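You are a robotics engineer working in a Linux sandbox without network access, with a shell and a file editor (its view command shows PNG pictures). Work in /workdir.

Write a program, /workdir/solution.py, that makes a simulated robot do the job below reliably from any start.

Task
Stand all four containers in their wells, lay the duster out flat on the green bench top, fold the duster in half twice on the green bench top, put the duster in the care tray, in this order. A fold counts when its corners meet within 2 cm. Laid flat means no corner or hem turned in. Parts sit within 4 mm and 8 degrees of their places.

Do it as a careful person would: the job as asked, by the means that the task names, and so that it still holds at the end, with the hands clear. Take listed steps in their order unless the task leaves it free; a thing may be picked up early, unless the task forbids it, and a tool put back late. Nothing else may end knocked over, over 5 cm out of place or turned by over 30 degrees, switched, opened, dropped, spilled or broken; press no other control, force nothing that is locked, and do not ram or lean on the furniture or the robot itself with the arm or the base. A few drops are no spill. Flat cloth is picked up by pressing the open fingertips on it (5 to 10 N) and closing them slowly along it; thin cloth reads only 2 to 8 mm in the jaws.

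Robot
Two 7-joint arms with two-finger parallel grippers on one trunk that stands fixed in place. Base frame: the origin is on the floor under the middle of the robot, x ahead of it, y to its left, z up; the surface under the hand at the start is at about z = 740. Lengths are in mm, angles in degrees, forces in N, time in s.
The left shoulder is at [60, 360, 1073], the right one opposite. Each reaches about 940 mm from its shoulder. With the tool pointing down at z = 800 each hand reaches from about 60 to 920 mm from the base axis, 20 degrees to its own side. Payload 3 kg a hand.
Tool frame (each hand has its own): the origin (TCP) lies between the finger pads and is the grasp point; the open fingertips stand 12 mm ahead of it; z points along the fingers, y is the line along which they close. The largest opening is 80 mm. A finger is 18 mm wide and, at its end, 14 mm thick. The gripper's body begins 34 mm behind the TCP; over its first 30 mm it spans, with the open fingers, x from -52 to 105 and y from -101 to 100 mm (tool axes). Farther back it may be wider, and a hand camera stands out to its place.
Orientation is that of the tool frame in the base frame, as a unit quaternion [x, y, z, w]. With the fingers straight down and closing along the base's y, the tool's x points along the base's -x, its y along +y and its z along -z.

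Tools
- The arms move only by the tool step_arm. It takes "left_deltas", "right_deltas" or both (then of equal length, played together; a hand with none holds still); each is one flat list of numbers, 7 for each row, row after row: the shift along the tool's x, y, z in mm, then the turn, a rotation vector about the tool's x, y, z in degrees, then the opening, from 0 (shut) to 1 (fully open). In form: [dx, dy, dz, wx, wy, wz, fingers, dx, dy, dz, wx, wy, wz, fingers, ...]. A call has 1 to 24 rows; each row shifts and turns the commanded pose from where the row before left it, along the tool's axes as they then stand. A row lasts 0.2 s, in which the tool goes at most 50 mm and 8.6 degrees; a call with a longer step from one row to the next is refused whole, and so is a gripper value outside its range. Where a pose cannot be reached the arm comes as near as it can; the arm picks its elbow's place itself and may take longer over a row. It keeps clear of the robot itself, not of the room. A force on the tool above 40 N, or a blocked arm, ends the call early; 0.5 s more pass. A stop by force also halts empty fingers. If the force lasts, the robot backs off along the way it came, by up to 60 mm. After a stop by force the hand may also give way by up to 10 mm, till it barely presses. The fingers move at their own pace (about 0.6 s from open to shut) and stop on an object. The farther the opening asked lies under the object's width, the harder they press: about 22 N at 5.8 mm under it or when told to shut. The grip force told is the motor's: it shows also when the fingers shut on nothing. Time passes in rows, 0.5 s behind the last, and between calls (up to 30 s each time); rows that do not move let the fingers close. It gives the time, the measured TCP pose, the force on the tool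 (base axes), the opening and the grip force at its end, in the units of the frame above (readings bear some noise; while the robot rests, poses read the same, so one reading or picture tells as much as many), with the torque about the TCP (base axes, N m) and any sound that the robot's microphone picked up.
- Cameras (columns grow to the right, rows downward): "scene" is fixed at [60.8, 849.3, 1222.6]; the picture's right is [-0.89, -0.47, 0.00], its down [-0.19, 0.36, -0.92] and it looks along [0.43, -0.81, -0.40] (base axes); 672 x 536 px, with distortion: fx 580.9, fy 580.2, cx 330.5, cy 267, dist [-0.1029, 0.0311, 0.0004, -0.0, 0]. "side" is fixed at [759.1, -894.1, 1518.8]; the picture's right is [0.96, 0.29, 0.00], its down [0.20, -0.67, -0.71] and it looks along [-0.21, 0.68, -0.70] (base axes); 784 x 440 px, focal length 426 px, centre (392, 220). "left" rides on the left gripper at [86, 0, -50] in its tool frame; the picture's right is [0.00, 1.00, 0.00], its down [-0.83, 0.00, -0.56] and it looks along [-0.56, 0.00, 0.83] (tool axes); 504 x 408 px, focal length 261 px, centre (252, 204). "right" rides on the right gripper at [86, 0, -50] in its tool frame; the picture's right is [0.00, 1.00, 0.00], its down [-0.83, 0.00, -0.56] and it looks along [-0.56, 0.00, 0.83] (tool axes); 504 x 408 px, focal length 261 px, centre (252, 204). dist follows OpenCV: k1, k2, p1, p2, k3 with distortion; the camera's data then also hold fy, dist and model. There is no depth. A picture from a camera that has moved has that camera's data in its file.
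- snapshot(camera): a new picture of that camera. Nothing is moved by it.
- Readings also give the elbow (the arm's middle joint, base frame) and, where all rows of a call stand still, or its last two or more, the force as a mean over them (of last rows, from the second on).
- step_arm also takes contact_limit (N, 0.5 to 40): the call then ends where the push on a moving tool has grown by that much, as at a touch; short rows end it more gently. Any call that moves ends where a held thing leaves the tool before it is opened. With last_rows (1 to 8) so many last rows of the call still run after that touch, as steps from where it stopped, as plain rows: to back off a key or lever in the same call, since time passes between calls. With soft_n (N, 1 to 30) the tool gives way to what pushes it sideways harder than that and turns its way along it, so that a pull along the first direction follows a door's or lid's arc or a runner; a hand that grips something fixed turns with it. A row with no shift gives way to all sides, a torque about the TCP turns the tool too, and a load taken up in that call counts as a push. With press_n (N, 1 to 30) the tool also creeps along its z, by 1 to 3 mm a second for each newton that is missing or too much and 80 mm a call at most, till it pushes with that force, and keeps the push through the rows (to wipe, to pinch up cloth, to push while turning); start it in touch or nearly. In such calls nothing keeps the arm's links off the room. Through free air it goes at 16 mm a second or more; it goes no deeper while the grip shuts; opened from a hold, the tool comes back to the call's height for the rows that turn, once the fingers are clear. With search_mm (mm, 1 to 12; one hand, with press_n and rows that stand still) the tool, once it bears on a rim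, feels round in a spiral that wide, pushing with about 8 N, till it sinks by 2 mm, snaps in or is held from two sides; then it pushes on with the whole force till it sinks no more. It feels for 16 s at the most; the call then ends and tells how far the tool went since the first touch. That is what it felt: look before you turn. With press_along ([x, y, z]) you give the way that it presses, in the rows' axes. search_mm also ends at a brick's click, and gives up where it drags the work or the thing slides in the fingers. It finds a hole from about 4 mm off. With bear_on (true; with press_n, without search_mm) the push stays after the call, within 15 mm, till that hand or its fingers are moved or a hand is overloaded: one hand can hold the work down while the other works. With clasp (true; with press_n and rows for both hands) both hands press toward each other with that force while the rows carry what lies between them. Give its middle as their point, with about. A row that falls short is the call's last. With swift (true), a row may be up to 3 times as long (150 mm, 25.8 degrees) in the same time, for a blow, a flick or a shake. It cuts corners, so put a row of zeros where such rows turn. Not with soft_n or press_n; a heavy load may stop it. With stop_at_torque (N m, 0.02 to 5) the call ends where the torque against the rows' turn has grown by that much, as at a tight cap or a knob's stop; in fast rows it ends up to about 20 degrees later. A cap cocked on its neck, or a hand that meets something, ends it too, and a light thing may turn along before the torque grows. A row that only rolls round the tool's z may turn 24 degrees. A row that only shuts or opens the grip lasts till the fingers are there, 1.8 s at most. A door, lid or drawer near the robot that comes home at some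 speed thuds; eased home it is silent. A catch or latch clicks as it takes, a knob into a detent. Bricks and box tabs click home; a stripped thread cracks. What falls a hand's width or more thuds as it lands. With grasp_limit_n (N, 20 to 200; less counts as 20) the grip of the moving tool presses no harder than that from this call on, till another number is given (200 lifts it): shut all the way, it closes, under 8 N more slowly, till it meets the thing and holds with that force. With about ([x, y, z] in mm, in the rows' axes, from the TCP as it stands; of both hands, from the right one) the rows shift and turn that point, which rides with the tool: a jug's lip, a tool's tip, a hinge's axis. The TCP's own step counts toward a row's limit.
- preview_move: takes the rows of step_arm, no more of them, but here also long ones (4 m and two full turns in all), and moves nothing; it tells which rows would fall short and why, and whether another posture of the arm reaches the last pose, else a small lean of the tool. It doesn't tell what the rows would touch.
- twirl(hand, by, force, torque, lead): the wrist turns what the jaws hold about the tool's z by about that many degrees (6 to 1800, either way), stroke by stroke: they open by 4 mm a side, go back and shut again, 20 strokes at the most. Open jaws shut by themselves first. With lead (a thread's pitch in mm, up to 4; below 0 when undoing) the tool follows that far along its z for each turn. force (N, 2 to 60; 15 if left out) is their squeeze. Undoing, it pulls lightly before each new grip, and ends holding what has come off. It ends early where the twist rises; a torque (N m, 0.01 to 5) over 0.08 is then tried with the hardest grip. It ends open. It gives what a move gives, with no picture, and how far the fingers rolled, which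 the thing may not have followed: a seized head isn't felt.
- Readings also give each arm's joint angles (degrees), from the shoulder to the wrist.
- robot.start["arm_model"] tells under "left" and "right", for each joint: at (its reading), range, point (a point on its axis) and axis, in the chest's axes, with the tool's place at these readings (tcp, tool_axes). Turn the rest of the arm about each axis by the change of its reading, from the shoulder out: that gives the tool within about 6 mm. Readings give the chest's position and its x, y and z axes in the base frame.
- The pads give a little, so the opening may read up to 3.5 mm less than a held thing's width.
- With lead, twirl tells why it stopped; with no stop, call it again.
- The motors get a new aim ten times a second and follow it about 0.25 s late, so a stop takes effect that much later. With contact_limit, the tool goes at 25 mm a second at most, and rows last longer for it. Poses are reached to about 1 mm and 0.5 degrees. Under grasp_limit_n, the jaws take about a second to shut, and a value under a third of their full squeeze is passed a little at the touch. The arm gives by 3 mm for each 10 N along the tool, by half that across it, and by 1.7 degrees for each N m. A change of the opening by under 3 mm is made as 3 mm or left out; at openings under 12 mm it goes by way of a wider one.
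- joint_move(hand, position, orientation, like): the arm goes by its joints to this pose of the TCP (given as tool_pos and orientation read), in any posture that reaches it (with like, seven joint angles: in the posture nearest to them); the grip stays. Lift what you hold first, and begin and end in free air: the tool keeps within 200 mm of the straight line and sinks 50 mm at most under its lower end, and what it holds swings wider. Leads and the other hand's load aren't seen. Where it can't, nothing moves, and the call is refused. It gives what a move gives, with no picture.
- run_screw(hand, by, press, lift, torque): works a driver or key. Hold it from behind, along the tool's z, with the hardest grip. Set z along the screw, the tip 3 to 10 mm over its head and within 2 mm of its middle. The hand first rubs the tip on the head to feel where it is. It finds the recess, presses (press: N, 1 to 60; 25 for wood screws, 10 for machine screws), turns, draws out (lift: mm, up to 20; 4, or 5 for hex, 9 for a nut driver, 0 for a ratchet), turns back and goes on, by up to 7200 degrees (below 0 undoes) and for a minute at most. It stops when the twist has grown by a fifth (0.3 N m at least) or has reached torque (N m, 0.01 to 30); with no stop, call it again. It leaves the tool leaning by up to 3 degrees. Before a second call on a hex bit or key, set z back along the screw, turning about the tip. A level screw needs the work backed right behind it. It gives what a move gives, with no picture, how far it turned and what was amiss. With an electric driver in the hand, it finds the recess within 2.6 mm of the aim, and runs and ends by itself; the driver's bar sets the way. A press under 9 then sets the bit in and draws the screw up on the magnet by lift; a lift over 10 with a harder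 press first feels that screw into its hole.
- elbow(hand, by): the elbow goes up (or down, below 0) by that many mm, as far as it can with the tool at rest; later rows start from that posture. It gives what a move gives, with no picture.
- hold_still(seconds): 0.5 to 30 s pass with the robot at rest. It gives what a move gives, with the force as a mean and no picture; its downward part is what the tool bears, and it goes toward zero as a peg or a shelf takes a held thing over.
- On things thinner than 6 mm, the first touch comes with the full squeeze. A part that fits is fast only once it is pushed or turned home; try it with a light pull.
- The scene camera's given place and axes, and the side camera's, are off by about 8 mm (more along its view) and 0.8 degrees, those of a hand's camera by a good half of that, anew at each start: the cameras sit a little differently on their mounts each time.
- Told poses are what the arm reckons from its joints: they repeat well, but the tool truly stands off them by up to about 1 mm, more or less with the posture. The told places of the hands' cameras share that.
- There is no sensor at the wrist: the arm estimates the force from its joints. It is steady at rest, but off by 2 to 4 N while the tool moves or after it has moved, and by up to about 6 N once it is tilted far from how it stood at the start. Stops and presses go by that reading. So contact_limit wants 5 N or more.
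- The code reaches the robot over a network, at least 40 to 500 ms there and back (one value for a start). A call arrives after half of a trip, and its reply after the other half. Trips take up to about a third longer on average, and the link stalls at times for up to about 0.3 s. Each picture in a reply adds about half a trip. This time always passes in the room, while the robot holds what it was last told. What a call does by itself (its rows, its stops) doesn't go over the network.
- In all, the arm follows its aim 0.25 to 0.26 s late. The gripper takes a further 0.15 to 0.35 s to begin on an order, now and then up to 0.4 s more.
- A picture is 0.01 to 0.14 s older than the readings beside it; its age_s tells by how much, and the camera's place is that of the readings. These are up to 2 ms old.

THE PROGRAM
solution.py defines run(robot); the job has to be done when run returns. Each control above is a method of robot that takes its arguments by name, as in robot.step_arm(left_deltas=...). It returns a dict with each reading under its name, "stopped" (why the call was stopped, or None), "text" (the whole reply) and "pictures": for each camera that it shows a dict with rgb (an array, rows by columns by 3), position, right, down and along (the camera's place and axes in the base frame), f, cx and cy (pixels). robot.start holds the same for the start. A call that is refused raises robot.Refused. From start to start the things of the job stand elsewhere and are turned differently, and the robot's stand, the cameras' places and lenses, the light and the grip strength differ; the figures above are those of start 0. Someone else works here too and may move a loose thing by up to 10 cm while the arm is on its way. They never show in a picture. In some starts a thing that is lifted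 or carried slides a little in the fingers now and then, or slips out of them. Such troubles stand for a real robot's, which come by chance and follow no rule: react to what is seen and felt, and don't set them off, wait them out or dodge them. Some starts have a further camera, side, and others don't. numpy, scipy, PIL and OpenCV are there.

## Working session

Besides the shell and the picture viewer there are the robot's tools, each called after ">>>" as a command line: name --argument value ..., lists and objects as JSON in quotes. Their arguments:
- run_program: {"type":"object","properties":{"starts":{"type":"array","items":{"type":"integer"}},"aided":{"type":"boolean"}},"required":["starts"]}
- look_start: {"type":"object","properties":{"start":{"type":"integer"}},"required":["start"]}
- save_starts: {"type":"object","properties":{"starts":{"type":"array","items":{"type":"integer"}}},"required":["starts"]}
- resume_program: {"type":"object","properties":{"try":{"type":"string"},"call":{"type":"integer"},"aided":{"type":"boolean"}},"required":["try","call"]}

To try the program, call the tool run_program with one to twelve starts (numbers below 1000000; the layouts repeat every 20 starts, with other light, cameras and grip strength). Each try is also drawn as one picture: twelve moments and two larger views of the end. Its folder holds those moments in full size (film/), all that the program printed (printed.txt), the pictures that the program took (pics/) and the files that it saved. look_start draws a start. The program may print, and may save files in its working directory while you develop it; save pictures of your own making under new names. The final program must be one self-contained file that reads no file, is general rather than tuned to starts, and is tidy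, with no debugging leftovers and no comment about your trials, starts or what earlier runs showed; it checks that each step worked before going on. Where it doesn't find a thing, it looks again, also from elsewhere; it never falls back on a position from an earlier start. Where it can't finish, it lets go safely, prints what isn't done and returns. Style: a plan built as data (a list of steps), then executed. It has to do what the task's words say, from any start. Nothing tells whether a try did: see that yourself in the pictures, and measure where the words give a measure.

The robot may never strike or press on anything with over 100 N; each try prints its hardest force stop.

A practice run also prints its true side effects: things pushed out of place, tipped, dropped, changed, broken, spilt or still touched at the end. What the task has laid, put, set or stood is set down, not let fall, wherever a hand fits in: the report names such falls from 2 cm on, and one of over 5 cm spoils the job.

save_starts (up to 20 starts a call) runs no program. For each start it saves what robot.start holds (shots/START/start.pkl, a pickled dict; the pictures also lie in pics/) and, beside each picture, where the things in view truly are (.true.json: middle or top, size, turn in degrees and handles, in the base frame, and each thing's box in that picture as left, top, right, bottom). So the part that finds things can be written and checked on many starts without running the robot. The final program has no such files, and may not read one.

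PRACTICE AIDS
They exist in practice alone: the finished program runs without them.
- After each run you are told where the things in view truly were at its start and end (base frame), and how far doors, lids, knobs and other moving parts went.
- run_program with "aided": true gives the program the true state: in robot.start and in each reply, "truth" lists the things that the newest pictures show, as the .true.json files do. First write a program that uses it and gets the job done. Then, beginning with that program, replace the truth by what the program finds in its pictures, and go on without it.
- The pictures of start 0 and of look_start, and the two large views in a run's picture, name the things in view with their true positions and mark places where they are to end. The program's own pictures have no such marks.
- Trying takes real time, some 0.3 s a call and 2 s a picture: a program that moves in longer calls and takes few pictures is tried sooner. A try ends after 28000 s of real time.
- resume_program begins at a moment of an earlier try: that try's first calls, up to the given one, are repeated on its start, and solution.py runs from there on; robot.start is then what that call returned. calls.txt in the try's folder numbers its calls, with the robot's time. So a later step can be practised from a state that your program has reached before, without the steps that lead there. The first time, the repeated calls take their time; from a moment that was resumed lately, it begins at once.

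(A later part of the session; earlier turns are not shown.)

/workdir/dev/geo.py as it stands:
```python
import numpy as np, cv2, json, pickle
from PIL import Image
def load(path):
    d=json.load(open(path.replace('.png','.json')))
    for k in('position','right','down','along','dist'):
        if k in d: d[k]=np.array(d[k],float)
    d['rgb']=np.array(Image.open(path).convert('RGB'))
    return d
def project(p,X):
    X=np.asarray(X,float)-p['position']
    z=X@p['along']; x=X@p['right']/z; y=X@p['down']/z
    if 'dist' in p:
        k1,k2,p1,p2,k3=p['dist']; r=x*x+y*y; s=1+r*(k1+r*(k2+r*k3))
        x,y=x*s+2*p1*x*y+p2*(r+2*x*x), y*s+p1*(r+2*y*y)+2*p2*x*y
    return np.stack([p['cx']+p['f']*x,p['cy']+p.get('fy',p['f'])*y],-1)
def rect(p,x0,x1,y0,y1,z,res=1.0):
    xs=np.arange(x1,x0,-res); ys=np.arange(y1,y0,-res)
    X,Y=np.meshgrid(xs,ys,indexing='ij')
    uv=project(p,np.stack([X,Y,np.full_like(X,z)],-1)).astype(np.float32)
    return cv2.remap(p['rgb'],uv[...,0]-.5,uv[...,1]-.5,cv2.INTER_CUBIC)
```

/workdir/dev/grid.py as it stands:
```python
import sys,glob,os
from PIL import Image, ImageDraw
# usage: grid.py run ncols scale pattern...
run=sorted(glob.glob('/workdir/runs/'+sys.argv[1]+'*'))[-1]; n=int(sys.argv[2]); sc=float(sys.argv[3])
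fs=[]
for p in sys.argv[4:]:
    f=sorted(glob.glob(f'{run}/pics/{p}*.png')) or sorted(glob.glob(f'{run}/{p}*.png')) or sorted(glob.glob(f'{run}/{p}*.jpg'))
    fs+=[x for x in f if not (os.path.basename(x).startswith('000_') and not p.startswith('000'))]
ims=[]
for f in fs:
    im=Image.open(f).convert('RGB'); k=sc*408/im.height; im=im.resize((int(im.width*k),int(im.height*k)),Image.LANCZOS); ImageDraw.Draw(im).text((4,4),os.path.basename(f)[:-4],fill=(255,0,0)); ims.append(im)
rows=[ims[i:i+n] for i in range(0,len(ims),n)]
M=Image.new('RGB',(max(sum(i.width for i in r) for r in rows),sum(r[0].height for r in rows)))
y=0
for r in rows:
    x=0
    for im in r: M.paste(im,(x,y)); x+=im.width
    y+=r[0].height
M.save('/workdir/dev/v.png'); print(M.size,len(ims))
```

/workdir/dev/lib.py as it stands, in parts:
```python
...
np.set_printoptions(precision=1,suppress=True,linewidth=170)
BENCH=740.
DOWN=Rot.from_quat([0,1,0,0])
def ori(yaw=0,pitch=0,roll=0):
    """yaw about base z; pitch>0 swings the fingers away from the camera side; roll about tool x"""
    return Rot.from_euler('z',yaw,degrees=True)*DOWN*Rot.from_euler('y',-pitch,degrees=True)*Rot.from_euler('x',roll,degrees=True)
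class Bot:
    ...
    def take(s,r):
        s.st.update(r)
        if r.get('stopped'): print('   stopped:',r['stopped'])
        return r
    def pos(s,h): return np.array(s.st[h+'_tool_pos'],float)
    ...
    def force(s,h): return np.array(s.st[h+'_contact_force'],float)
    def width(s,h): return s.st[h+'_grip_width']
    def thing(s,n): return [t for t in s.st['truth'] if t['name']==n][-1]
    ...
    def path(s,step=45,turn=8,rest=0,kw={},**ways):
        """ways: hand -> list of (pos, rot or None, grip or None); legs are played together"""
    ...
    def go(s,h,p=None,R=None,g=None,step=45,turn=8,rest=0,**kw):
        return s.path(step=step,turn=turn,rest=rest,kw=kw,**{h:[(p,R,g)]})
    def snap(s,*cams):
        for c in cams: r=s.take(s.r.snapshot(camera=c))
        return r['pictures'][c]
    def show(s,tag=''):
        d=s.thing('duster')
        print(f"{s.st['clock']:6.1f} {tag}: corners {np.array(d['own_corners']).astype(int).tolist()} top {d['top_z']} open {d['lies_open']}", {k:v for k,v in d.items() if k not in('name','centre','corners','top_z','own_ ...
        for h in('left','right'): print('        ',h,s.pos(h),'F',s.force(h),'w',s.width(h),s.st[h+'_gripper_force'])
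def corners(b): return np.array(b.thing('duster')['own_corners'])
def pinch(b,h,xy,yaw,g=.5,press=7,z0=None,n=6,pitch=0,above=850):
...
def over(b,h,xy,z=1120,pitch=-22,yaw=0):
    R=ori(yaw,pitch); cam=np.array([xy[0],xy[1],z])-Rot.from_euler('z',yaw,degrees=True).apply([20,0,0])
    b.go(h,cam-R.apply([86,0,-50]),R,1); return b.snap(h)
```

View /workdir/dev/v.png

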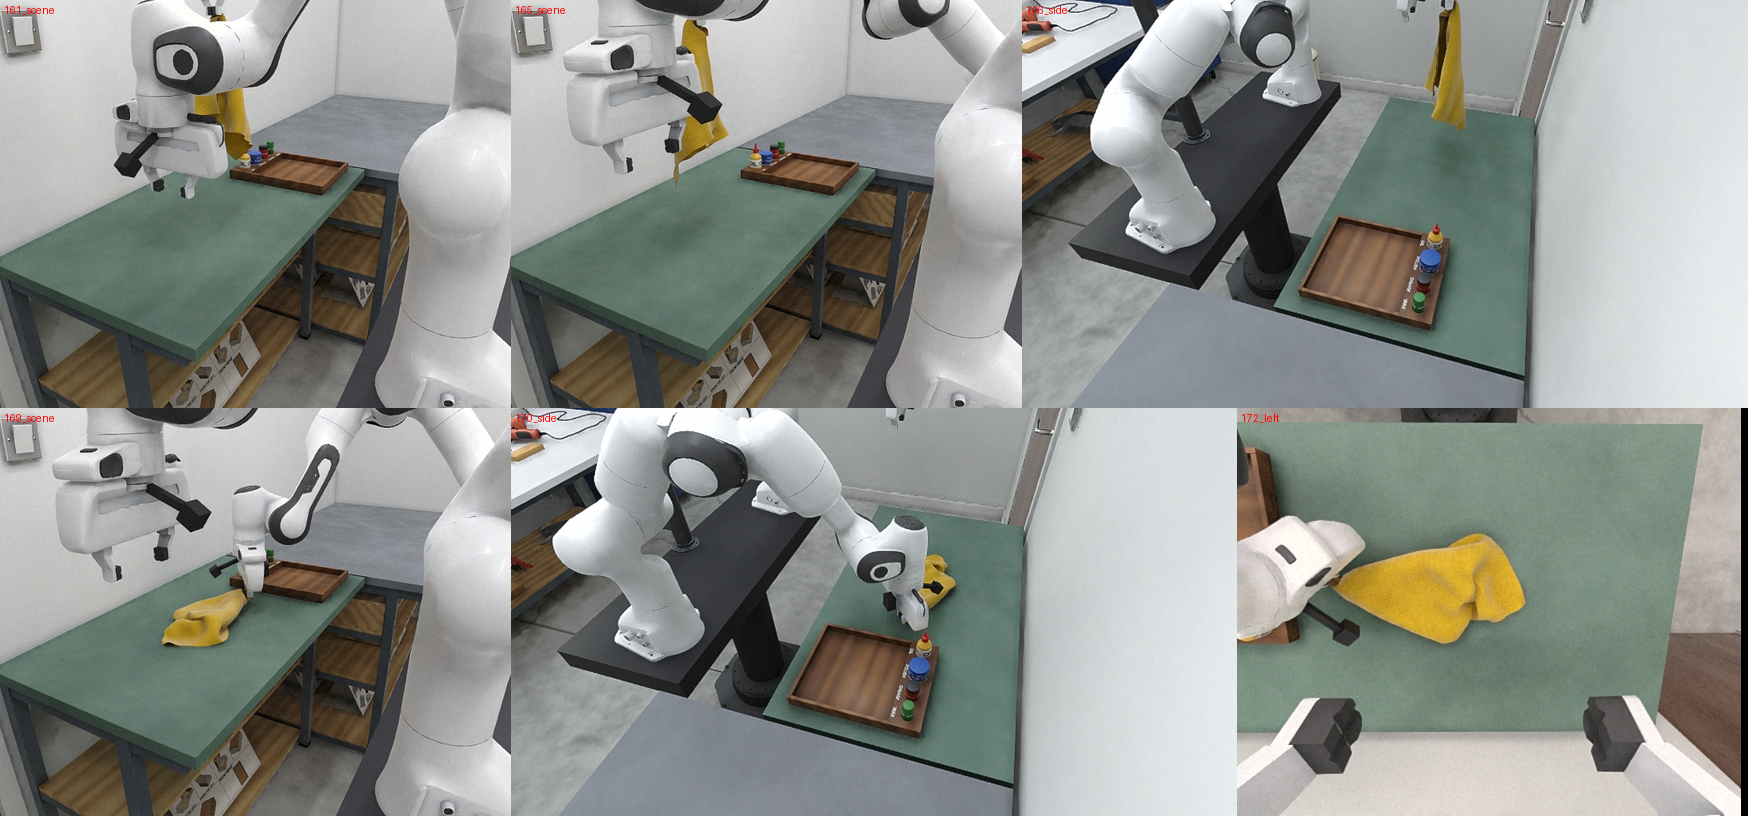

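```bash
cd /workdir; cat >> dev/lib.py <<'E'
import cv2
from PIL import Image
from geo import project
X0,X1,Y0,Y1=200,1000,-450,500
def yellow(rgb):
    f=cv2.GaussianBlur(rgb,(0,0),.7).astype(np.float32)+4; r,g,b=f[...,0],f[...,1],f[...,2]
    return ((r>g*.98)&(g>r*.7)&(b<g*.8)&(g>40)).astype(np.uint8)
def plan_view(p,img,z=741):
    X,Y=np.meshgrid(np.arange(X1,X0,-1.),np.arange(Y1,Y0,-1.),indexing='ij')
    uv=project(p,np.stack([X,Y,np.full_like(X,z)],-1)).astype(np.float32)
    return cv2.remap(img,uv[...,0]-.5,uv[...,1]-.5,cv2.INTER_LINEAR)
def px(q): return (int(round(Y1-q[1])),int(round(X1-q[0])))
def outline(p):
    m=plan_view(p,yellow(p['rgb'])*255)>127
    cs,_=cv2.findContours(m.astype(np.uint8),cv2.RETR_EXTERNAL,cv2.CHAIN_APPROX_NONE); c=max(cs,key=cv2.contourArea)[:,0]
    return np.stack([X1-c[:,1],Y1-c[:,0]],1).astype(float)
_n=[0]
def draw(b,p,tag,pts=()):
    im=plan_view(p,p['rgb']).copy(); C=corners(b)
    for i,c in enumerate(C):
        cv2.circle(im,px(c),3,(255,0,0),-1); cv2.putText(im,f'{i}:{c[2]-740:.0f}',px(c+[5,-5,0]),0,.5,(200,0,0),1)
    for q in pts: cv2.drawMarker(im,px(q),(0,0,255),0,12,2)
    c=b.thing('duster')['centre']; u,v=px(c); im=np.pad(im,((250,250),(250,250),(0,0)))[v+30:v+470,u+30:u+470].copy()
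    cv2.putText(im,f"{tag} c={c[0]:.0f},{c[1]:.0f} open {b.thing('duster')['lies_open']}",(5,430),0,.55,(255,255,255),1)
    _n[0]+=1; Image.fromarray(im).save(f'd{_n[0]:02d}_{tag}.png')
def pinch2(b,xy,yaw,g=.4,press=7,n=6,above=850,z0=762):
    H=list(xy)
    b.path(**{h:[([*xy[h],above],ori(yaw[h]),g)] for h in H})
    b.path(step=30,rest=1,**{h:[([*xy[h],z0],)] for h in H})
    for h in H:
        b.go(h,[*xy[h],748],step=3,contact_limit=5)
        rows=[0,0,0,0,0,0,g]*3
        for i in range(1,n+1): rows+=[0,0,0,0,0,0,g*(1-i/n)]
        rows+=[0]*7*2
        b.take(b.r.step_arm(**{h+'_deltas':rows},press_n=press)); b.grip[h]=0
        print('   pinch',h,b.pos(h),b.force(h),'w',b.width(h))
        b.go(h,b.pos(h)+[0,0,4])
E
sed -i "s/        if r.get('stopped'): print('   stopped:',r\['stopped'\])/        if r.get('stopped') and 'as much as was asked' not in r['stopped']: print('   stopped:',r['stopped'])/" dev/lib.py
cat > solution.py <<'E'
import sys; sys.path.insert(0,'/workdir/dev')
from lib import *
def run(robot):
    b=Bot(robot)
    b.go('left',[450,450,1050],ori(0),1)
    b.go('right',[520,230,1120],ori(90),rest=3); b.show('hang')
    b.path(right=[([520,230,1090],),([520,-90,790],),([520,-170,775],)],step=20); b.show('laid')
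    p=over(b,'left',[540,60],1150); o=outline(p); A=b.pos('right')[:2]
    C=o[np.argmax(np.linalg.norm(o-A,axis=1))]
    d=np.linalg.norm(o-C,axis=1); cand=o[(abs(d-110)<2)]; Q=cand[np.argmax(cand[:,0])]
    cen=o.mean(0); u=(cen-Q)/np.linalg.norm(cen-Q); Q=Q+u*12
    draw(b,p,'kite',[C,Q])
    pinch(b,'left',Q,-90,g=.4,above=900); b.show('Q')
    L=np.linalg.norm(Q-A); print('L',L)
    b.path(left=[([*Q,850],),([450,L/2,1050],)],right=[([*A,850],),([450,-L/2,1050],)],step=30); b.show('up'); b.snap('scene','side')
    for k in range(5):
        L+=10
        b.path(left=[([450,L/2,1050],)],right=[([450,-L/2,1050],)],rest=3); b.show('stretch %d'%L)
        if b.force('right')[1]-b.force('left')[1]>7: break
    b.snap('scene','side')
    b.path(left=[([420,L/2,1000],),([660,L/2,780],),([730,L/2,765],)],right=[([420,-L/2,1000],),([660,-L/2,780],),([730,-L/2,765],)],step=20); b.show('laid')
    b.go('left',g=.5); b.go('left',b.pos('left')+[0,0,150]); b.show('released')
    p=over(b,'left',[620,60],1150); draw(b,p,'laid')
E
```

```text
(no output)
```

>>> resume_program --try "004_start0" --call 127 --aided true

```text
start 0: the program ran to its end; ended at 312 s after 25 calls; force stops 0; side effects: ca cloth is still touched; picture: runs/006_start0/film.png
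truly, at the start (base frame, mm): light oil bottle middle [456.0, 219.0, 790.0], turned 82.0 degrees; metal polish pot middle [644.0, 215.0, 766.0], turned 172.0 degrees; grease tub middle [714.0, 143.0, 770.0], turned -115.0 degrees; wax stick middle [619.0, 290.0, 771.0], turned -155.0 degrees; duster middle [683.0, -21.0, 762.0], its own corners [[680.0, -34.0, 741.0], [673.0, 83.0, 741.0], [684.0, 33.0, 828.0], [671.0, -164.0, 743.0]], 22% lying open; green bench top top [660.0, -35.0, 740.0], turned 90.0 degrees; care tray top [554.0, -350.0, 748.0], turned 90.0 degrees; care tray middle [585.0, -350.0, 754.0], turned -90.0 degrees; light switch rocker middle [934.0, 250.0, 1193.0], turned to 7.0 degrees (shut -7.0, open 7.0)
truly, at the end (base frame, mm): light oil bottle middle [700.0, -264.0, 798.0], turned 176.0 degrees; metal polish pot middle [701.0, -326.0, 774.0], turned -99.0 degrees; grease tub middle [701.0, -389.0, 778.0], turned -25.0 degrees; wax stick middle [701.0, -440.0, 779.0], turned -68.0 degrees; duster middle [582.0, -142.0, 753.0], its own corners [[473.0, -134.0, 743.0], [512.0, -113.0, 741.0], [552.0, -93.0, 741.0], [715.0, -116.0, 750.0]], 36% lying open; green bench top top [660.0, -35.0, 740.0], turned 90.0 degrees; care tray top [554.0, -350.0, 748.0], turned 90.0 degrees; care tray middle [585.0, -350.0, 754.0], turned -90.0 degrees; light switch rocker middle [934.0, 250.0, 1193.0], turned to 7.0 degrees (shut -7.0, open 7.0)
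truly, parts that move: light switch rocker turns from -7 (shut) to 7 (open) degrees: 7 at the start, 7 to 7 on the way, 7 at the end
 450.7 1049.2] F [ 0.4  0.4 -0.2] w 80.1 0.0
         right [ 521.3 -169.2  776.2] F [ 0.2  0.2 -0.9] w 2.2 21.9
   pinch left touch z 754.1 -> [575.3  40.2 753.8] [-1.1  0.6  7.8] w 0.0
 284.8 Q: corners [[458, 60, 759], [538, 132, 746], [594, 4, 758], [530, -152, 753]] top 779.0 open 0.53 {}
         left [575.3  40.2 753.8] F [-1.1  0.6  7.8] w 0.0 15.4
         right [ 521.7 -169.6  776.3] F [ 0.7 -0.1 -0.6] w 2.2 22.4
L 217.08068467813203
 288.3 up: corners [[439, -87, 776], [496, -104, 746], [426, -79, 829], [442, -95, 1005]] top 1052.0 open 0.16 {}
         left [ 452.   108.7 1046.9] F [ 0.  -1.2 -2.5] w 0.0 15.2
         right [ 449.8 -107.6 1049.3] F [ 1.3 -0.3 -1.6] w 2.2 22.3
 291.1 stretch 227: corners [[451, -102, 777], [496, -106, 745], [436, -93, 827], [441, -101, 1006]] top 1053.0 open 0.15 {}
         left [ 449.7  113.6 1050.6] F [-1.2 -1.9 -1.2] w 0.0 15.9
         right [ 450.1 -113.5 1050. ] F [ 0.   0.6 -1.1] w 2.2 21.7
 292.8 stretch 237: corners [[448, -105, 776], [496, -106, 745], [435, -98, 826], [441, -106, 1006]] top 1053.0 open 0.15 {}
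         left [ 450.3  118.4 1049.2] F [ 0.  -1.6 -0.7] w 0.0 15.7
         right [ 449.8 -118.5 1049.9] F [-0.1  0.6 -0.7] w 2.2 22.0
 294.4 stretch 247: corners [[449, -112, 777], [495, -106, 745], [436, -103, 827], [440, -111, 1007]] top 1053.0 open 0.15 {}
         left [ 450.3  123.5 1050.2] F [ 0.6 -2.  -1.7] w 0.0 15.6
         right [ 449.8 -123.9 1050.6] F [ 0.8 -0.2 -1.5] w 2.2 21.8
 296.1 stretch 257: corners [[448, -115, 776], [493, -108, 745], [437, -107, 826], [441, -116, 1006]] top 1052.0 open 0.15 {}
         left [ 449.8  128.4 1050.3] F [ 0.7 -1.9  0.6] w 0.0 15.7
         right [ 450.4 -128.5 1049.4] F [ 0.5  0.  -0.9] w 2.2 22.1
 297.7 stretch 267: corners [[450, -124, 776], [489, -113, 745], [436, -112, 827], [441, -121, 1006]] top 1053.0 open 0.15 {}
         left [ 450.1  133.2 1050. ] F [ 0.6 -2.2 -0.5] w 0.0 15.9
         right [ 450.1 -133.5 1050. ] F [ 0.6  0.7 -1. ] w 2.2 21.7
 304.5 laid: corners [[473, -134, 743], [512, -113, 741], [552, -93, 741], [715, -116, 750]] top 787.0 open 0.36 {}
         left [728.9 132.8 764.9] F [-1.5 -0.6  0.1] w 0.0 15.0
         right [ 730.2 -135.   765.4] F [-0.1  0.4 -0.8] w 2.2 22.3
 307.6 released: corners [[473, -134, 743], [512, -113, 741], [552, -93, 741], [715, -116, 750]] top 787.0 open 0.36 {}
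         left [728.8 133.  915.2] F [ 1.7  0.3 -1.5] w 40.0 0.0
         right [ 730.1 -135.   765.3] F [ 0.  -0.1 -1.1] w 2.2 22.5
```

```bash
cd /workdir; R=$(ls -d runs/*|tail -1); echo $R; cat $R/printed.txt | head -30; tail -1 $R/calls.txt; python3 dev/grid.py 006 3 1 d0 1[789] 2
```

```text
runs/006_start0
 260.2 hang: corners [[543, 222, 852], [531, 124, 761], [497, 266, 900], [527, 246, 1089]] top 1123.0 open 0.18 {}
         left [ 449.9  450.9 1049.2] F [ 1.1  0.7 -1.2] w 80.1 0.1
         right [ 521.1  230.7 1119.9] F [ 0.7 -0.1 -0.9] w 2.2 22.1
 267.9 laid: corners [[460, 63, 753], [506, 130, 745], [595, 5, 754], [529, -151, 753]] top 779.0 open 0.53 {}
         left [ 450.   450.7 1049.2] F [ 0.4  0.4 -0.2] w 80.1 0.0
         right [ 521.3 -169.2  776.2] F [ 0.2  0.2 -0.9] w 2.2 21.9
   pinch left touch z 754.1 -> [575.3  40.2 753.8] [-1.1  0.6  7.8] w 0.0
 284.8 Q: corners [[458, 60, 759], [538, 132, 746], [594, 4, 758], [530, -152, 753]] top 779.0 open 0.53 {}
         left [575.3  40.2 753.8] F [-1.1  0.6  7.8] w 0.0 15.4
         right [ 521.7 -169.6  776.3] F [ 0.7 -0.1 -0.6] w 2.2 22.4
L 217.08068467813203
 288.3 up: corners [[439, -87, 776], [496, -104, 746], [426, -79, 829], [442, -95, 1005]] top 1052.0 open 0.16 {}
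         left [ 452.   108.7 1046.9] F [ 0.  -1.2 -2.5] w 0.0 15.2
         right [ 449.8 -107.6 1049.3] F [ 1.3 -0.3 -1.6] w 2.2 22.3
 291.1 stretch 227: corners [[451, -102, 777], [496, -106, 745], [436, -93, 827], [441, -101, 1006]] top 1053.0 open 0.15 {}
         left [ 449.7  113.6 1050.6] F [-1.2 -1.9 -1.2] w 0.0 15.9
         right [ 450.1 -113.5 1050. ] F [ 0.   0.6 -1.1] w 2.2 21.7
 292.8 stretch 237: corners [[448, -105, 776], [496, -106, 745], [435, -98, 826], [441, -106, 1006]] top 1053.0 open 0.15 {}
         left [ 450.3  118.4 1049.2] F [ 0.  -1.6 -0.7] w 0.0 15.7
         right [ 449.8 -118.5 1049.9] F [-0.1  0.6 -0.7] w 2.2 22.0
 294.4 stretch 247: corners [[449, -112, 777], [495, -106, 745], [436, -103, 827], [440, -111, 1007]] top 1053.0 open 0.15 {}
         left [ 450.3  123.5 1050.2] F [ 0.6 -2.  -1.7] w 0.0 15.6
         right [ 449.8 -123.9 1050.6] F [ 0.8 -0.2 -1.5] w 2.2 21.8
 296.1 stretch 257: corners [[448, -115, 776], [493, -108, 745], [437, -107, 826], [441, -116, 1006]] top 1052.0 open 0.15 {}
         left [ 449.8  128.4 1050.3] F [ 0.7 -1.9  0.6] w 0.0 15.7
         right [ 450.4 -128.5 1049.4] F [ 0.5  0.  -0.9] w 2.2 22.1
 297.7 stretch 267: corners [[450, -124, 776], [489, -113, 745], [436, -112, 827], [441, -121, 1006]] top 1053.0 open 0.15 {}
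         left [ 450.1  133.2 1050. ] F [ 0.6 -2.2 -0.5] w 0.0 15.9
         right [ 450.1 -133.5 1050. ] F [ 0.6  0.7 -1. ] w 2.2 21.7
 304.5 laid: corners [[473, -134, 743], [512, -113, 741], [552, -93, 741], [715, -116, 750]] top 787.0 open 0.36 {}
152 311.3 s snapshot
(1963, 1224) 7
```

View /workdir/dev/v.png

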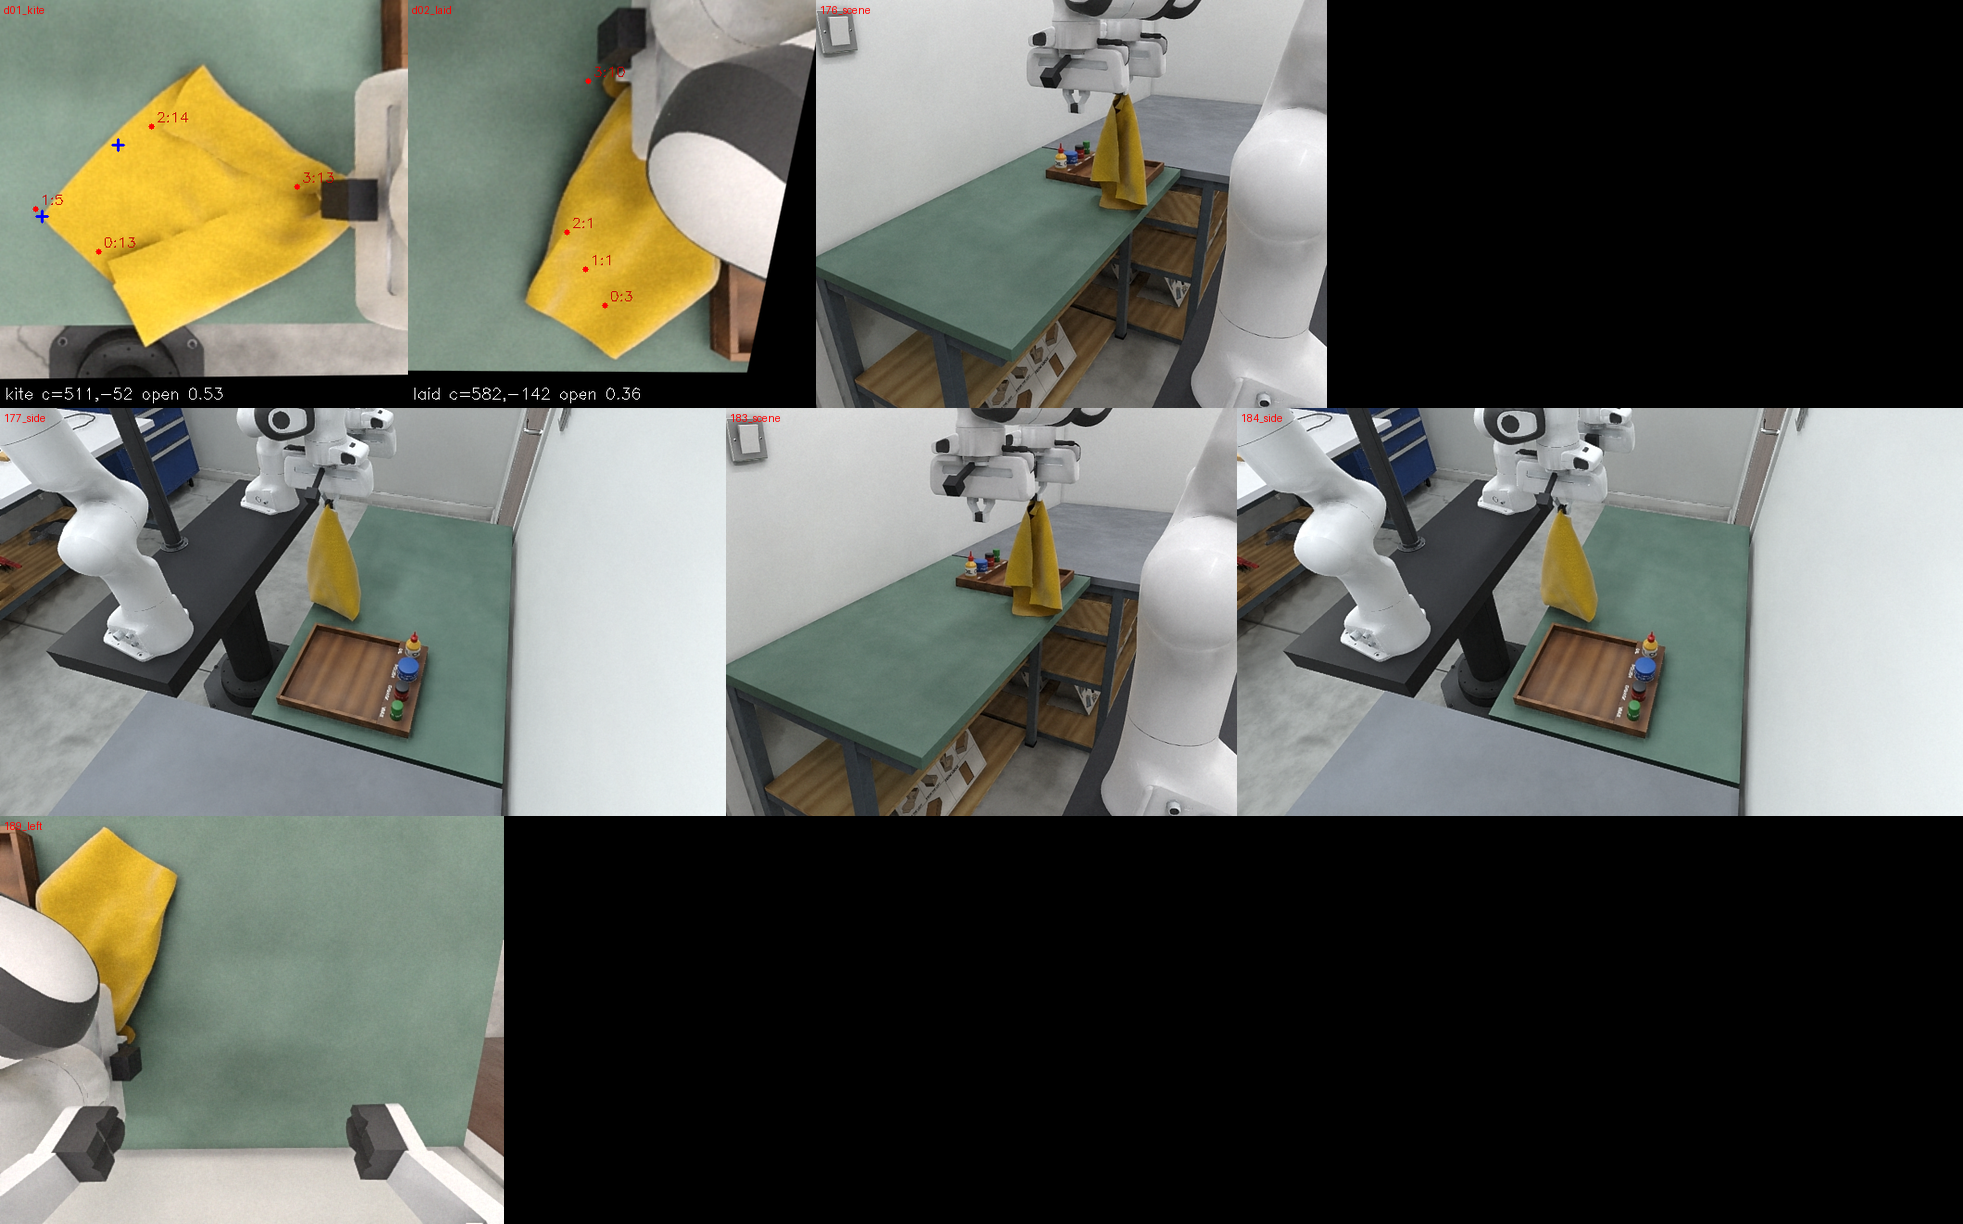

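```bash
cd /workdir; python3 - <<'E'
s=open('dev/lib.py').read()
a=s.index("    def show(s,tag=''):"); b=s.index("def corners(b)")
s=s[:a]+'''    def show(s,tag=''):
        d=s.thing('duster'); C=np.array(d['own_corners'])-[0,0,740]
        print(f"{s.st['clock']:5.0f} {tag}: {' '.join('(%d,%d,%d)'%tuple(c) for c in C)} top {d['top_z']-740:.0f} open {d['lies_open']} w {s.width('left')},{s.width('right')} Fy {s.force('left')[1]},{s.force('right')[1]}")
'''+s[b:]
open('dev/lib.py','w').write(s)
E
cat runs/006_start0/calls.txt | sed -n '128,136p'
cat > solution.py <<'E'
import sys; sys.path.insert(0,'/workdir/dev')
from lib import *
def unit(v): return v/np.linalg.norm(v)
def lay(b,L,x0=400,x1=740,z=1010):
    b.path(step=20,**{h:[([x0,s*L/2,z],),([x1-70,s*L/2,780],),([x1,s*L/2,762],)] for h,s in(('left',1),('right',-1))})
def stretch(b,L,Lmax):
    z=b.pos('left')[2]; x=b.pos('left')[0]
    while L<Lmax:
        L+=8
        b.path(left=[([x,L/2,z],)],right=[([x,-L/2,z],)],rest=3); b.show('stretch %d'%L)
        if b.force('right')[1]-b.force('left')[1]>7: break
    return L
def run(robot):
    b=Bot(robot)
    p=b.snap('left'); o=outline(p); A=b.pos('right')[:2]
    C=o[np.argmax(np.linalg.norm(o-A,axis=1))]
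    d=np.linalg.norm(o-C,axis=1); cand=o[(abs(d-100)<2)]; Q=cand[np.argmax(cand[:,0])]
    t=unit(Q-C); n=np.array([t[1],-t[0]]); Q=Q+n*14
    draw(b,p,'kite',[C,Q])
    yaw=np.degrees(np.arctan2(t[1],t[0]))-90; print('yaw',yaw)
    pinch(b,'left',Q,yaw,g=.4,above=900); b.show('Q')
    L=np.linalg.norm(Q-A); print('L',L)
    b.path(left=[([*Q,850],),([450,L/2,1050],ori(-90))],right=[([*A,850],),([450,-L/2,1050],)],step=30); b.show('up')
    L=stretch(b,L,300)
    b.snap('scene','side')
    lay(b,L); b.show('laid')
    b.go('left',g=.5); b.go('left',b.pos('left')+[0,0,150]); b.show('released')
    p=over(b,'left',[600,120],1150); draw(b,p,'laid')
E
```

```text
128 257.3 s step_arm
129 260.2 s step_arm
130 265.9 s step_arm
131 267.9 s step_arm
132 270.7 s step_arm
133 271.1 s snapshot
134 274.8 s step_arm
135 277.1 s step_arm
136 278.9 s step_arm
```

>>> resume_program --try "006_start0" --call 132 --aided true

```text
start 0: the program ran to its end; ended at 322 s after 24 calls; force stops 0; side effects: ca cloth is still touched; picture: runs/007_start0/film.png
truly, at the start (base frame, mm): light oil bottle middle [456.0, 219.0, 790.0], turned 82.0 degrees; metal polish pot middle [644.0, 215.0, 766.0], turned 172.0 degrees; grease tub middle [714.0, 143.0, 770.0], turned -115.0 degrees; wax stick middle [619.0, 290.0, 771.0], turned -155.0 degrees; duster middle [683.0, -21.0, 762.0], its own corners [[680.0, -34.0, 741.0], [673.0, 83.0, 741.0], [684.0, 33.0, 828.0], [671.0, -164.0, 743.0]], 22% lying open; green bench top top [660.0, -35.0, 740.0], turned 90.0 degrees; care tray top [554.0, -350.0, 748.0], turned 90.0 degrees; care tray middle [585.0, -350.0, 754.0], turned -90.0 degrees; light switch rocker middle [934.0, 250.0, 1193.0], turned to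 7.0 degrees (shut -7.0, open 7.0)
truly, at the end (base frame, mm): light oil bottle middle [700.0, -264.0, 798.0], turned 176.0 degrees; metal polish pot middle [701.0, -326.0, 774.0], turned -99.0 degrees; grease tub middle [701.0, -389.0, 778.0], turned -25.0 degrees; wax stick middle [701.0, -440.0, 779.0], turned -68.0 degrees; duster middle [601.0, -157.0, 752.0], its own corners [[470.0, -132.0, 750.0], [574.0, -95.0, 743.0], [551.0, -162.0, 747.0], [716.0, -133.0, 749.0]], 33% lying open; green bench top top [660.0, -35.0, 740.0], turned 90.0 degrees; care tray top [554.0, -350.0, 748.0], turned 90.0 degrees; care tray middle [585.0, -350.0, 754.0], turned -90.0 degrees; light switch rocker middle [934.0, 250.0, 1193.0], turned to 7.0 degrees (shut -7.0, open 7.0)
truly, parts that move: light switch rocker turns from -7 (shut) to 7 (open) degrees: 7 at the start, 7 to 7 on the way, 7 at the end
yaw -130.6012946450045
   pinch left touch z 754.2 -> [566.8  47.1 754.1] [-0.4  0.9  7.6] w 0.0
  285 Q: (461,62,14) (514,126,6) (595,5,7) (530,-152,13) top 39 open 0.53 w 0.0,2.2 Fy 0.9,0.5
L 220.8190685713632
   stopped: stopped in row 3 (left hand): the held thing left the tool; the commanded pose is now the measured one
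  287 up: (450,45,24) (512,126,6) (597,-4,2) (527,-151,51) top 81 open 0.56 w 0.0,2.2 Fy 0.7,0.8
  288 stretch 228: (447,46,20) (512,126,6) (598,-4,2) (568,-116,25) top 68 open 0.52 w 0.0,2.2 Fy -1.7,0.3
  290 stretch 236: (447,46,20) (512,126,6) (598,-4,2) (571,-119,25) top 68 open 0.52 w 0.0,2.2 Fy -1.9,0.6
  292 stretch 244: (447,46,20) (512,126,6) (598,-4,2) (574,-123,27) top 68 open 0.53 w 0.0,2.2 Fy -1.6,0.4
  294 stretch 252: (446,45,19) (512,126,6) (598,-4,2) (576,-126,28) top 68 open 0.53 w 0.0,2.2 Fy -1.2,0.1
  295 stretch 260: (446,45,17) (512,126,6) (598,-4,2) (576,-129,29) top 68 open 0.53 w 0.0,2.2 Fy -1.9,-0.3
  297 stretch 268: (445,45,15) (512,126,6) (598,-4,2) (576,-132,30) top 68 open 0.53 w 0.0,2.2 Fy -1.8,1.2
  298 stretch 276: (444,45,3) (513,127,6) (598,-4,2) (576,-135,30) top 68 open 0.54 w 0.0,2.2 Fy -1.5,0.5
  300 stretch 284: (444,45,3) (513,127,6) (598,-4,2) (576,-138,31) top 68 open 0.54 w 0.0,2.2 Fy -1.4,0.6
  302 stretch 292: (443,45,3) (513,127,6) (598,-4,2) (577,-141,31) top 68 open 0.54 w 0.0,2.2 Fy -1.4,1.7
  304 stretch 300: (443,45,3) (513,127,6) (598,-4,2) (576,-144,32) top 69 open 0.54 w 0.0,2.2 Fy -2.0,0.5
  314 laid: (470,-132,10) (573,-95,3) (551,-162,7) (716,-133,9) top 42 open 0.33 w 0.0,2.5 Fy 0.4,-0.6
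  317 released: (470,-132,10) (574,-95,3) (551,-162,7) (716,-133,9) top 42 open 0.33 w 40.0,2.5 Fy -0.3,0.2
```

```bash
cd /workdir; R=$(ls -d runs/*|tail -1); echo $R; tail -1 $R/calls.txt; python3 dev/grid.py 007 4 1 d0 '*scene' '*side'
```

```text
runs/007_start0
156 321.2 s snapshot
(2053, 408) 4
```

View /workdir/dev/v.png

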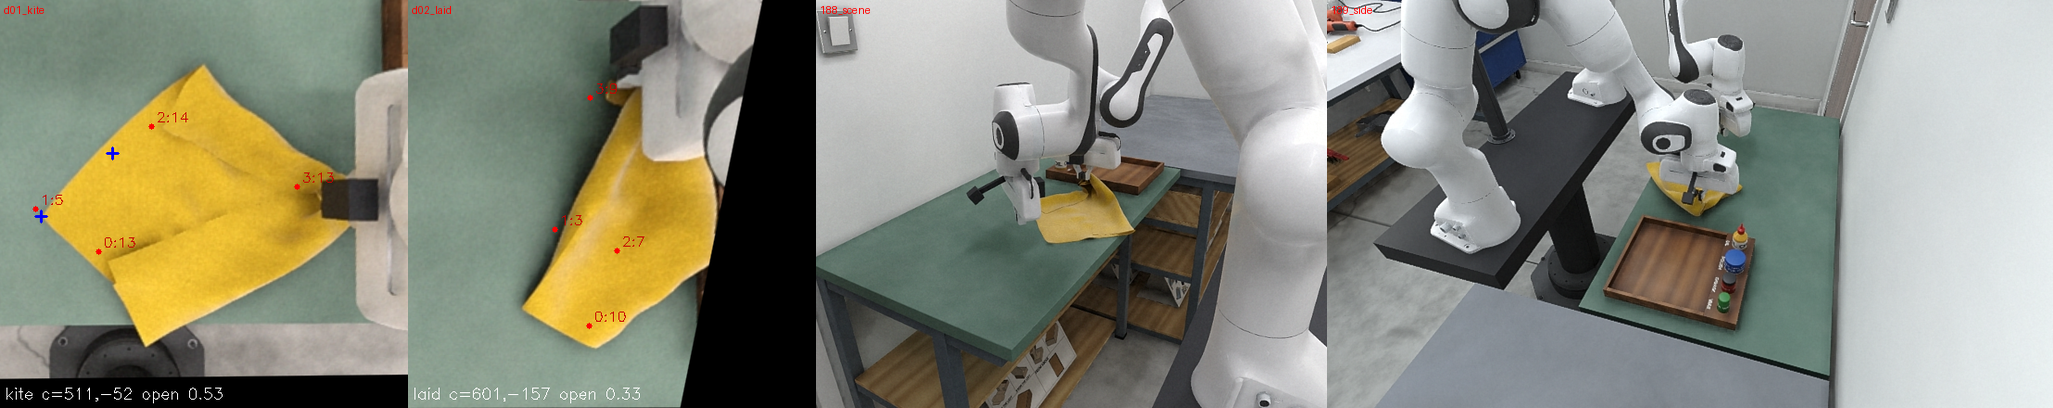

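```bash
cd /workdir; cat > solution.py <<'E'
import sys; sys.path.insert(0,'/workdir/dev')
from lib import *
def run(robot):
    b=Bot(robot); h='left'; Q=np.array([525,62.]); R=ori(-130)
    b.go(h,[*Q,860],R,.5)
    for g,press,n in[(.4,7,6),(.4,7,14),(.6,7,14),(.6,5,6),(.3,10,10)]:
        b.go(h,[*Q,762],R,g,step=30,rest=1)
        b.go(h,[*Q,748],step=3,contact_limit=5); z=b.pos(h)[2]
        rows=[0,0,0,0,0,0,g]*3
        for i in range(1,n+1): rows+=[0,0,0,0,0,0,g*(1-i/n)]
        rows+=[0]*7*2
        t=b.st['clock']
        b.take(robot.step_arm(left_deltas=rows,press_n=press)); b.grip[h]=0
        print(g,press,n,'z',z,b.pos(h)[2],b.force(h),'w',b.width(h),b.st['left_gripper_force'],'dt',b.st['clock']-t)
        b.snap(h)
        b.go(h,[*Q,800],step=10,rest=2); b.show('lift'); b.snap(h)
        b.go(h,[*Q,757],step=10); b.go(h,g=.6); b.go(h,[*Q,790]); b.show('rel')
E
```

```text
(no output)
```

>>> resume_program --try "006_start0" --call 132 --aided true

```text
start 0: the program ran to its end; ended at 371 s after 46 calls; force stops 0; side effects: ca cloth is still touched; picture: runs/008_start0/film.png
truly, at the start (base frame, mm): light oil bottle middle [456.0, 219.0, 790.0], turned 82.0 degrees; metal polish pot middle [644.0, 215.0, 766.0], turned 172.0 degrees; grease tub middle [714.0, 143.0, 770.0], turned -115.0 degrees; wax stick middle [619.0, 290.0, 771.0], turned -155.0 degrees; duster middle [683.0, -21.0, 762.0], its own corners [[680.0, -34.0, 741.0], [673.0, 83.0, 741.0], [684.0, 33.0, 828.0], [671.0, -164.0, 743.0]], 22% lying open; green bench top top [660.0, -35.0, 740.0], turned 90.0 degrees; care tray top [554.0, -350.0, 748.0], turned 90.0 degrees; care tray middle [585.0, -350.0, 754.0], turned -90.0 degrees; light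 switch rocker middle [934.0, 250.0, 1193.0], turned to 7.0 degrees (shut -7.0, open 7.0)
truly, at the end (base frame, mm): light oil bottle middle [700.0, -264.0, 798.0], turned 176.0 degrees; metal polish pot middle [701.0, -326.0, 774.0], turned -99.0 degrees; grease tub middle [701.0, -389.0, 778.0], turned -25.0 degrees; wax stick middle [701.0, -440.0, 779.0], turned -68.0 degrees; duster middle [510.0, -49.0, 746.0], its own corners [[452.0, 57.0, 743.0], [546.0, 72.0, 741.0], [596.0, 9.0, 742.0], [529.0, -151.0, 752.0]], 52% lying open; green bench top top [660.0, -35.0, 740.0], turned 90.0 degrees; care tray top [554.0, -350.0, 748.0], turned 90.0 degrees; care tray middle [585.0, -350.0, 754.0], turned -90.0 degrees
truly, parts that move: light switch rocker turns from -7 (shut) to 7 (open) degrees: 7 at the start, 7 to 7 on the way, 7 at the end
   stopped: stopped in row 8 (left hand): the held thing left the tool; the commanded pose is now the measured one
0.4 7 6 z 754.1 754.4 [-1.2 -0.5  0.2] w 5.3 0.0 dt 4.0
  286 lift: (452,61,5) (506,130,6) (594,6,2) (530,-152,13) top 39 open 0.53 w 0.0,2.2 Fy -0.2,0.7
  291 rel: (451,60,4) (511,135,5) (594,6,2) (530,-152,13) top 39 open 0.54 w 47.6,2.2 Fy -0.9,0.5
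0.4 7 14 z 754.1 753.9 [-2.4 -1.7  8.1] w 1.4 0.0 dt 10.899999999999977
  309 lift: (453,61,3) (515,135,6) (594,7,2) (530,-152,13) top 39 open 0.55 w 0.0,2.2 Fy -0.4,0.1
  314 rel: (453,61,3) (518,135,6) (594,7,2) (530,-152,13) top 39 open 0.55 w 48.2,2.2 Fy 0.2,0.2
0.6 7 14 z 754.0 753.7 [-1.9  2.2  7.2] w 2.2 19.7 dt 5.100000000000023
  325 lift: (474,47,20) (538,111,13) (590,12,9) (530,-152,13) top 64 open 0.47 w 2.2,2.2 Fy -0.7,0.3
  329 rel: (454,57,3) (505,122,4) (593,10,2) (529,-152,12) top 39 open 0.53 w 47.9,2.2 Fy 0.4,-0.8
0.6 5 6 z 755.2 754.5 [-0.8 -0.4  5. ] w 2.2 11.9 dt 9.599999999999966
  345 lift: (477,46,21) (544,100,6) (594,11,8) (529,-151,13) top 62 open 0.47 w 2.2,2.2 Fy -1.1,-0.1
  350 rel: (454,58,3) (532,91,1) (597,10,2) (529,-151,12) top 39 open 0.52 w 47.6,2.2 Fy -0.9,0.0
0.3 10 10 z 755.6 756.3 [-1. -1. 10.] w 8.1 16.0 dt 9.0
  365 lift: (461,52,11) (556,75,1) (594,11,2) (529,-151,12) top 47 open 0.5 w 2.2,2.2 Fy -0.8,0.4
  371 rel: (452,57,3) (546,72,1) (596,9,2) (529,-151,12) top 39 open 0.52 w 48.2,2.2 Fy 0.2,0.1
```

```bash
cd /workdir; R=$(ls -d runs/*|tail -1); echo $R; rm -f $R/pics/17[0-9]_*; ls $R/pics/*png | wc -l; python3 dev/grid.py 008 4 .8 '*left'
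```

```text
runs/008_start0
8
(1612, 652) 8
```

View /workdir/dev/v.png

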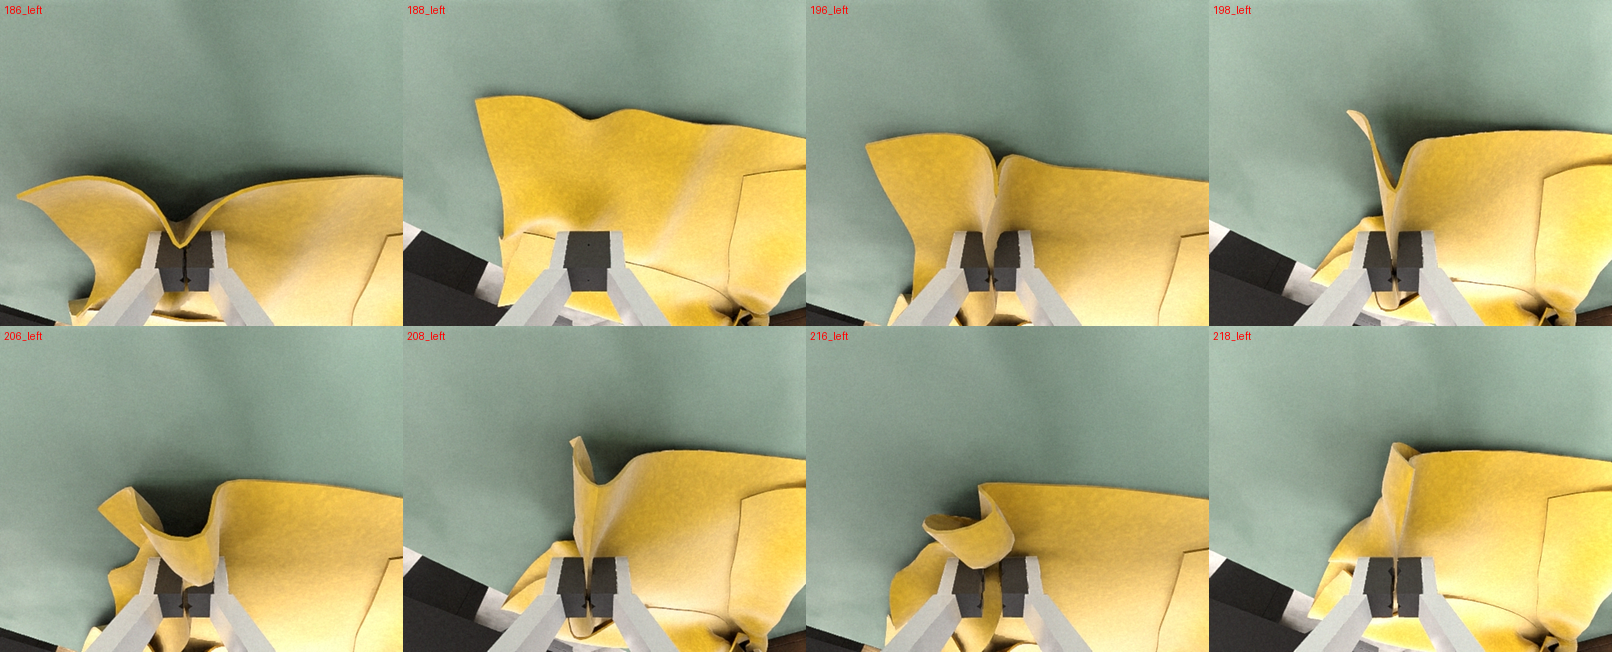

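```bash
cd /workdir; python3 - <<'E'
s=open('dev/lib.py').read()
s=s.replace("""Fy {s.force('left')[1]},{s.force('right')[1]}")""","""Fy {s.force('left')[1]},{s.force('right')[1]} rt {time.time()-T0:.0f}")""").replace("BENCH=740.","BENCH=740.; T0=time.time()")
s+='''
def unit(v): return v/np.linalg.norm(v)
def ang(v): return np.degrees(np.arctan2(v[1],v[0]))
def dirv(a): return np.array([np.cos(np.radians(a)),np.sin(np.radians(a))])
def inside(o,q): return cv2.pointPolygonTest(o.astype(np.float32),(float(q[0]),float(q[1])),True)
def spot(o,target,ridge,gap=48,margin=5):
    n=np.array([-ridge[1],ridge[0]]); best=None
    for dx in range(-60,61,2):
        for dy in range(-60,61,2):
            d=np.hypot(dx,dy)
            if best and d>=best[0]: continue
            q=target+[dx,dy]
            if all(inside(o,q+s*n*(gap/2+2))>=margin for s in(1,-1)): best=(d,q)
    return best[1]
def yaw_for(h,ridge):
    a=ang(ridge); c=-90 if h=='left' else 90
    return (a-c+90)%180-90+c
def close(b,h,g,press=7,n=10):
    rows=[0,0,0,0,0,0,g]*2
    for i in range(1,n+1): rows+=[0,0,0,0,0,0,g*(1-i/n)]
    rows+=[0]*7*2
    b.take(b.r.step_arm(**{h+'_deltas':rows},press_n=press)); b.grip[h]=0
def pinch(b,h,xy,yaw,g=.6,press=7,n=10,above=850,z0=762):
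    b.go(h,[*xy,above],ori(yaw),g)
    b.go(h,[*xy,z0],step=30,rest=1)
    b.go(h,[*xy,748],step=3,contact_limit=5); z=b.pos(h)[2]
    close(b,h,g,press,n); w=b.width(h)
    b.go(h,b.pos(h)+[0,0,6],rest=1)
    print('   pinch',h,xy,'yaw %.0f'%yaw,'z',z,'w',w,b.width(h))
def both(b,*pts,step=30,**kw):
    """pts: (x,L,z) or (x,L,z,yc)"""
    return b.path(step=step,**{h:[([p[0],(p[3] if len(p)>3 else 0)+s*p[1]/2,p[2]],) for p in pts] for h,s in(('left',1),('right',-1))},**kw)
def stretch(b,L,Lmax,d=8):
    z=b.pos('left')[2]; x=b.pos('left')[0]
    while L<Lmax:
        L+=d
        both(b,(x,L,z),rest=3); print('   L',round(L),b.force('left'),b.force('right'),b.width('left'),b.width('right'))
        if b.force('right')[1]-b.force('left')[1]>7: break
    return L
'''
open('dev/lib.py','w').write(s)
E
cat > solution.py <<'E'
import sys; sys.path.insert(0,'/workdir/dev')
from lib import *
def run(robot):
    b=Bot(robot)
    p=b.snap('left'); o=outline(p); A=b.pos('right')[:2]
    C=o[np.argmax(np.linalg.norm(o-A,axis=1))]
    d=np.linalg.norm(o-C,axis=1); cand=o[(abs(d-110)<2)]; Q=cand[np.argmax(cand[:,0])]
    r=unit(Q-A); Q=spot(o,Q,r)
    pinch(b,'left',Q,yaw_for('left',r),above=900); b.show('Q')
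    L=np.linalg.norm(Q-A); print('L',L)
    b.path(left=[([*Q,850],),([430,L/2,1060],ori(-90))],right=[([*A,850],),([430,-L/2,1060],)],step=30); b.show('up')
    if b.width('left')<.5: return
    L=stretch(b,L+20,340,10); b.show('taut')
    b.snap('scene')
    both(b,(420,L-5,1020),(680,L-5,780),(750,L-5,762),step=20); b.show('laid')
    b.path(left=[(None,None,.7)],right=[(None,None,.7)]); both(b,(750,L,900),(560,700,1000)); b.show('released')
    p=over(b,'left',[600,20],1150); draw(b,p,'laid')
E
```

```text
(no output)
```

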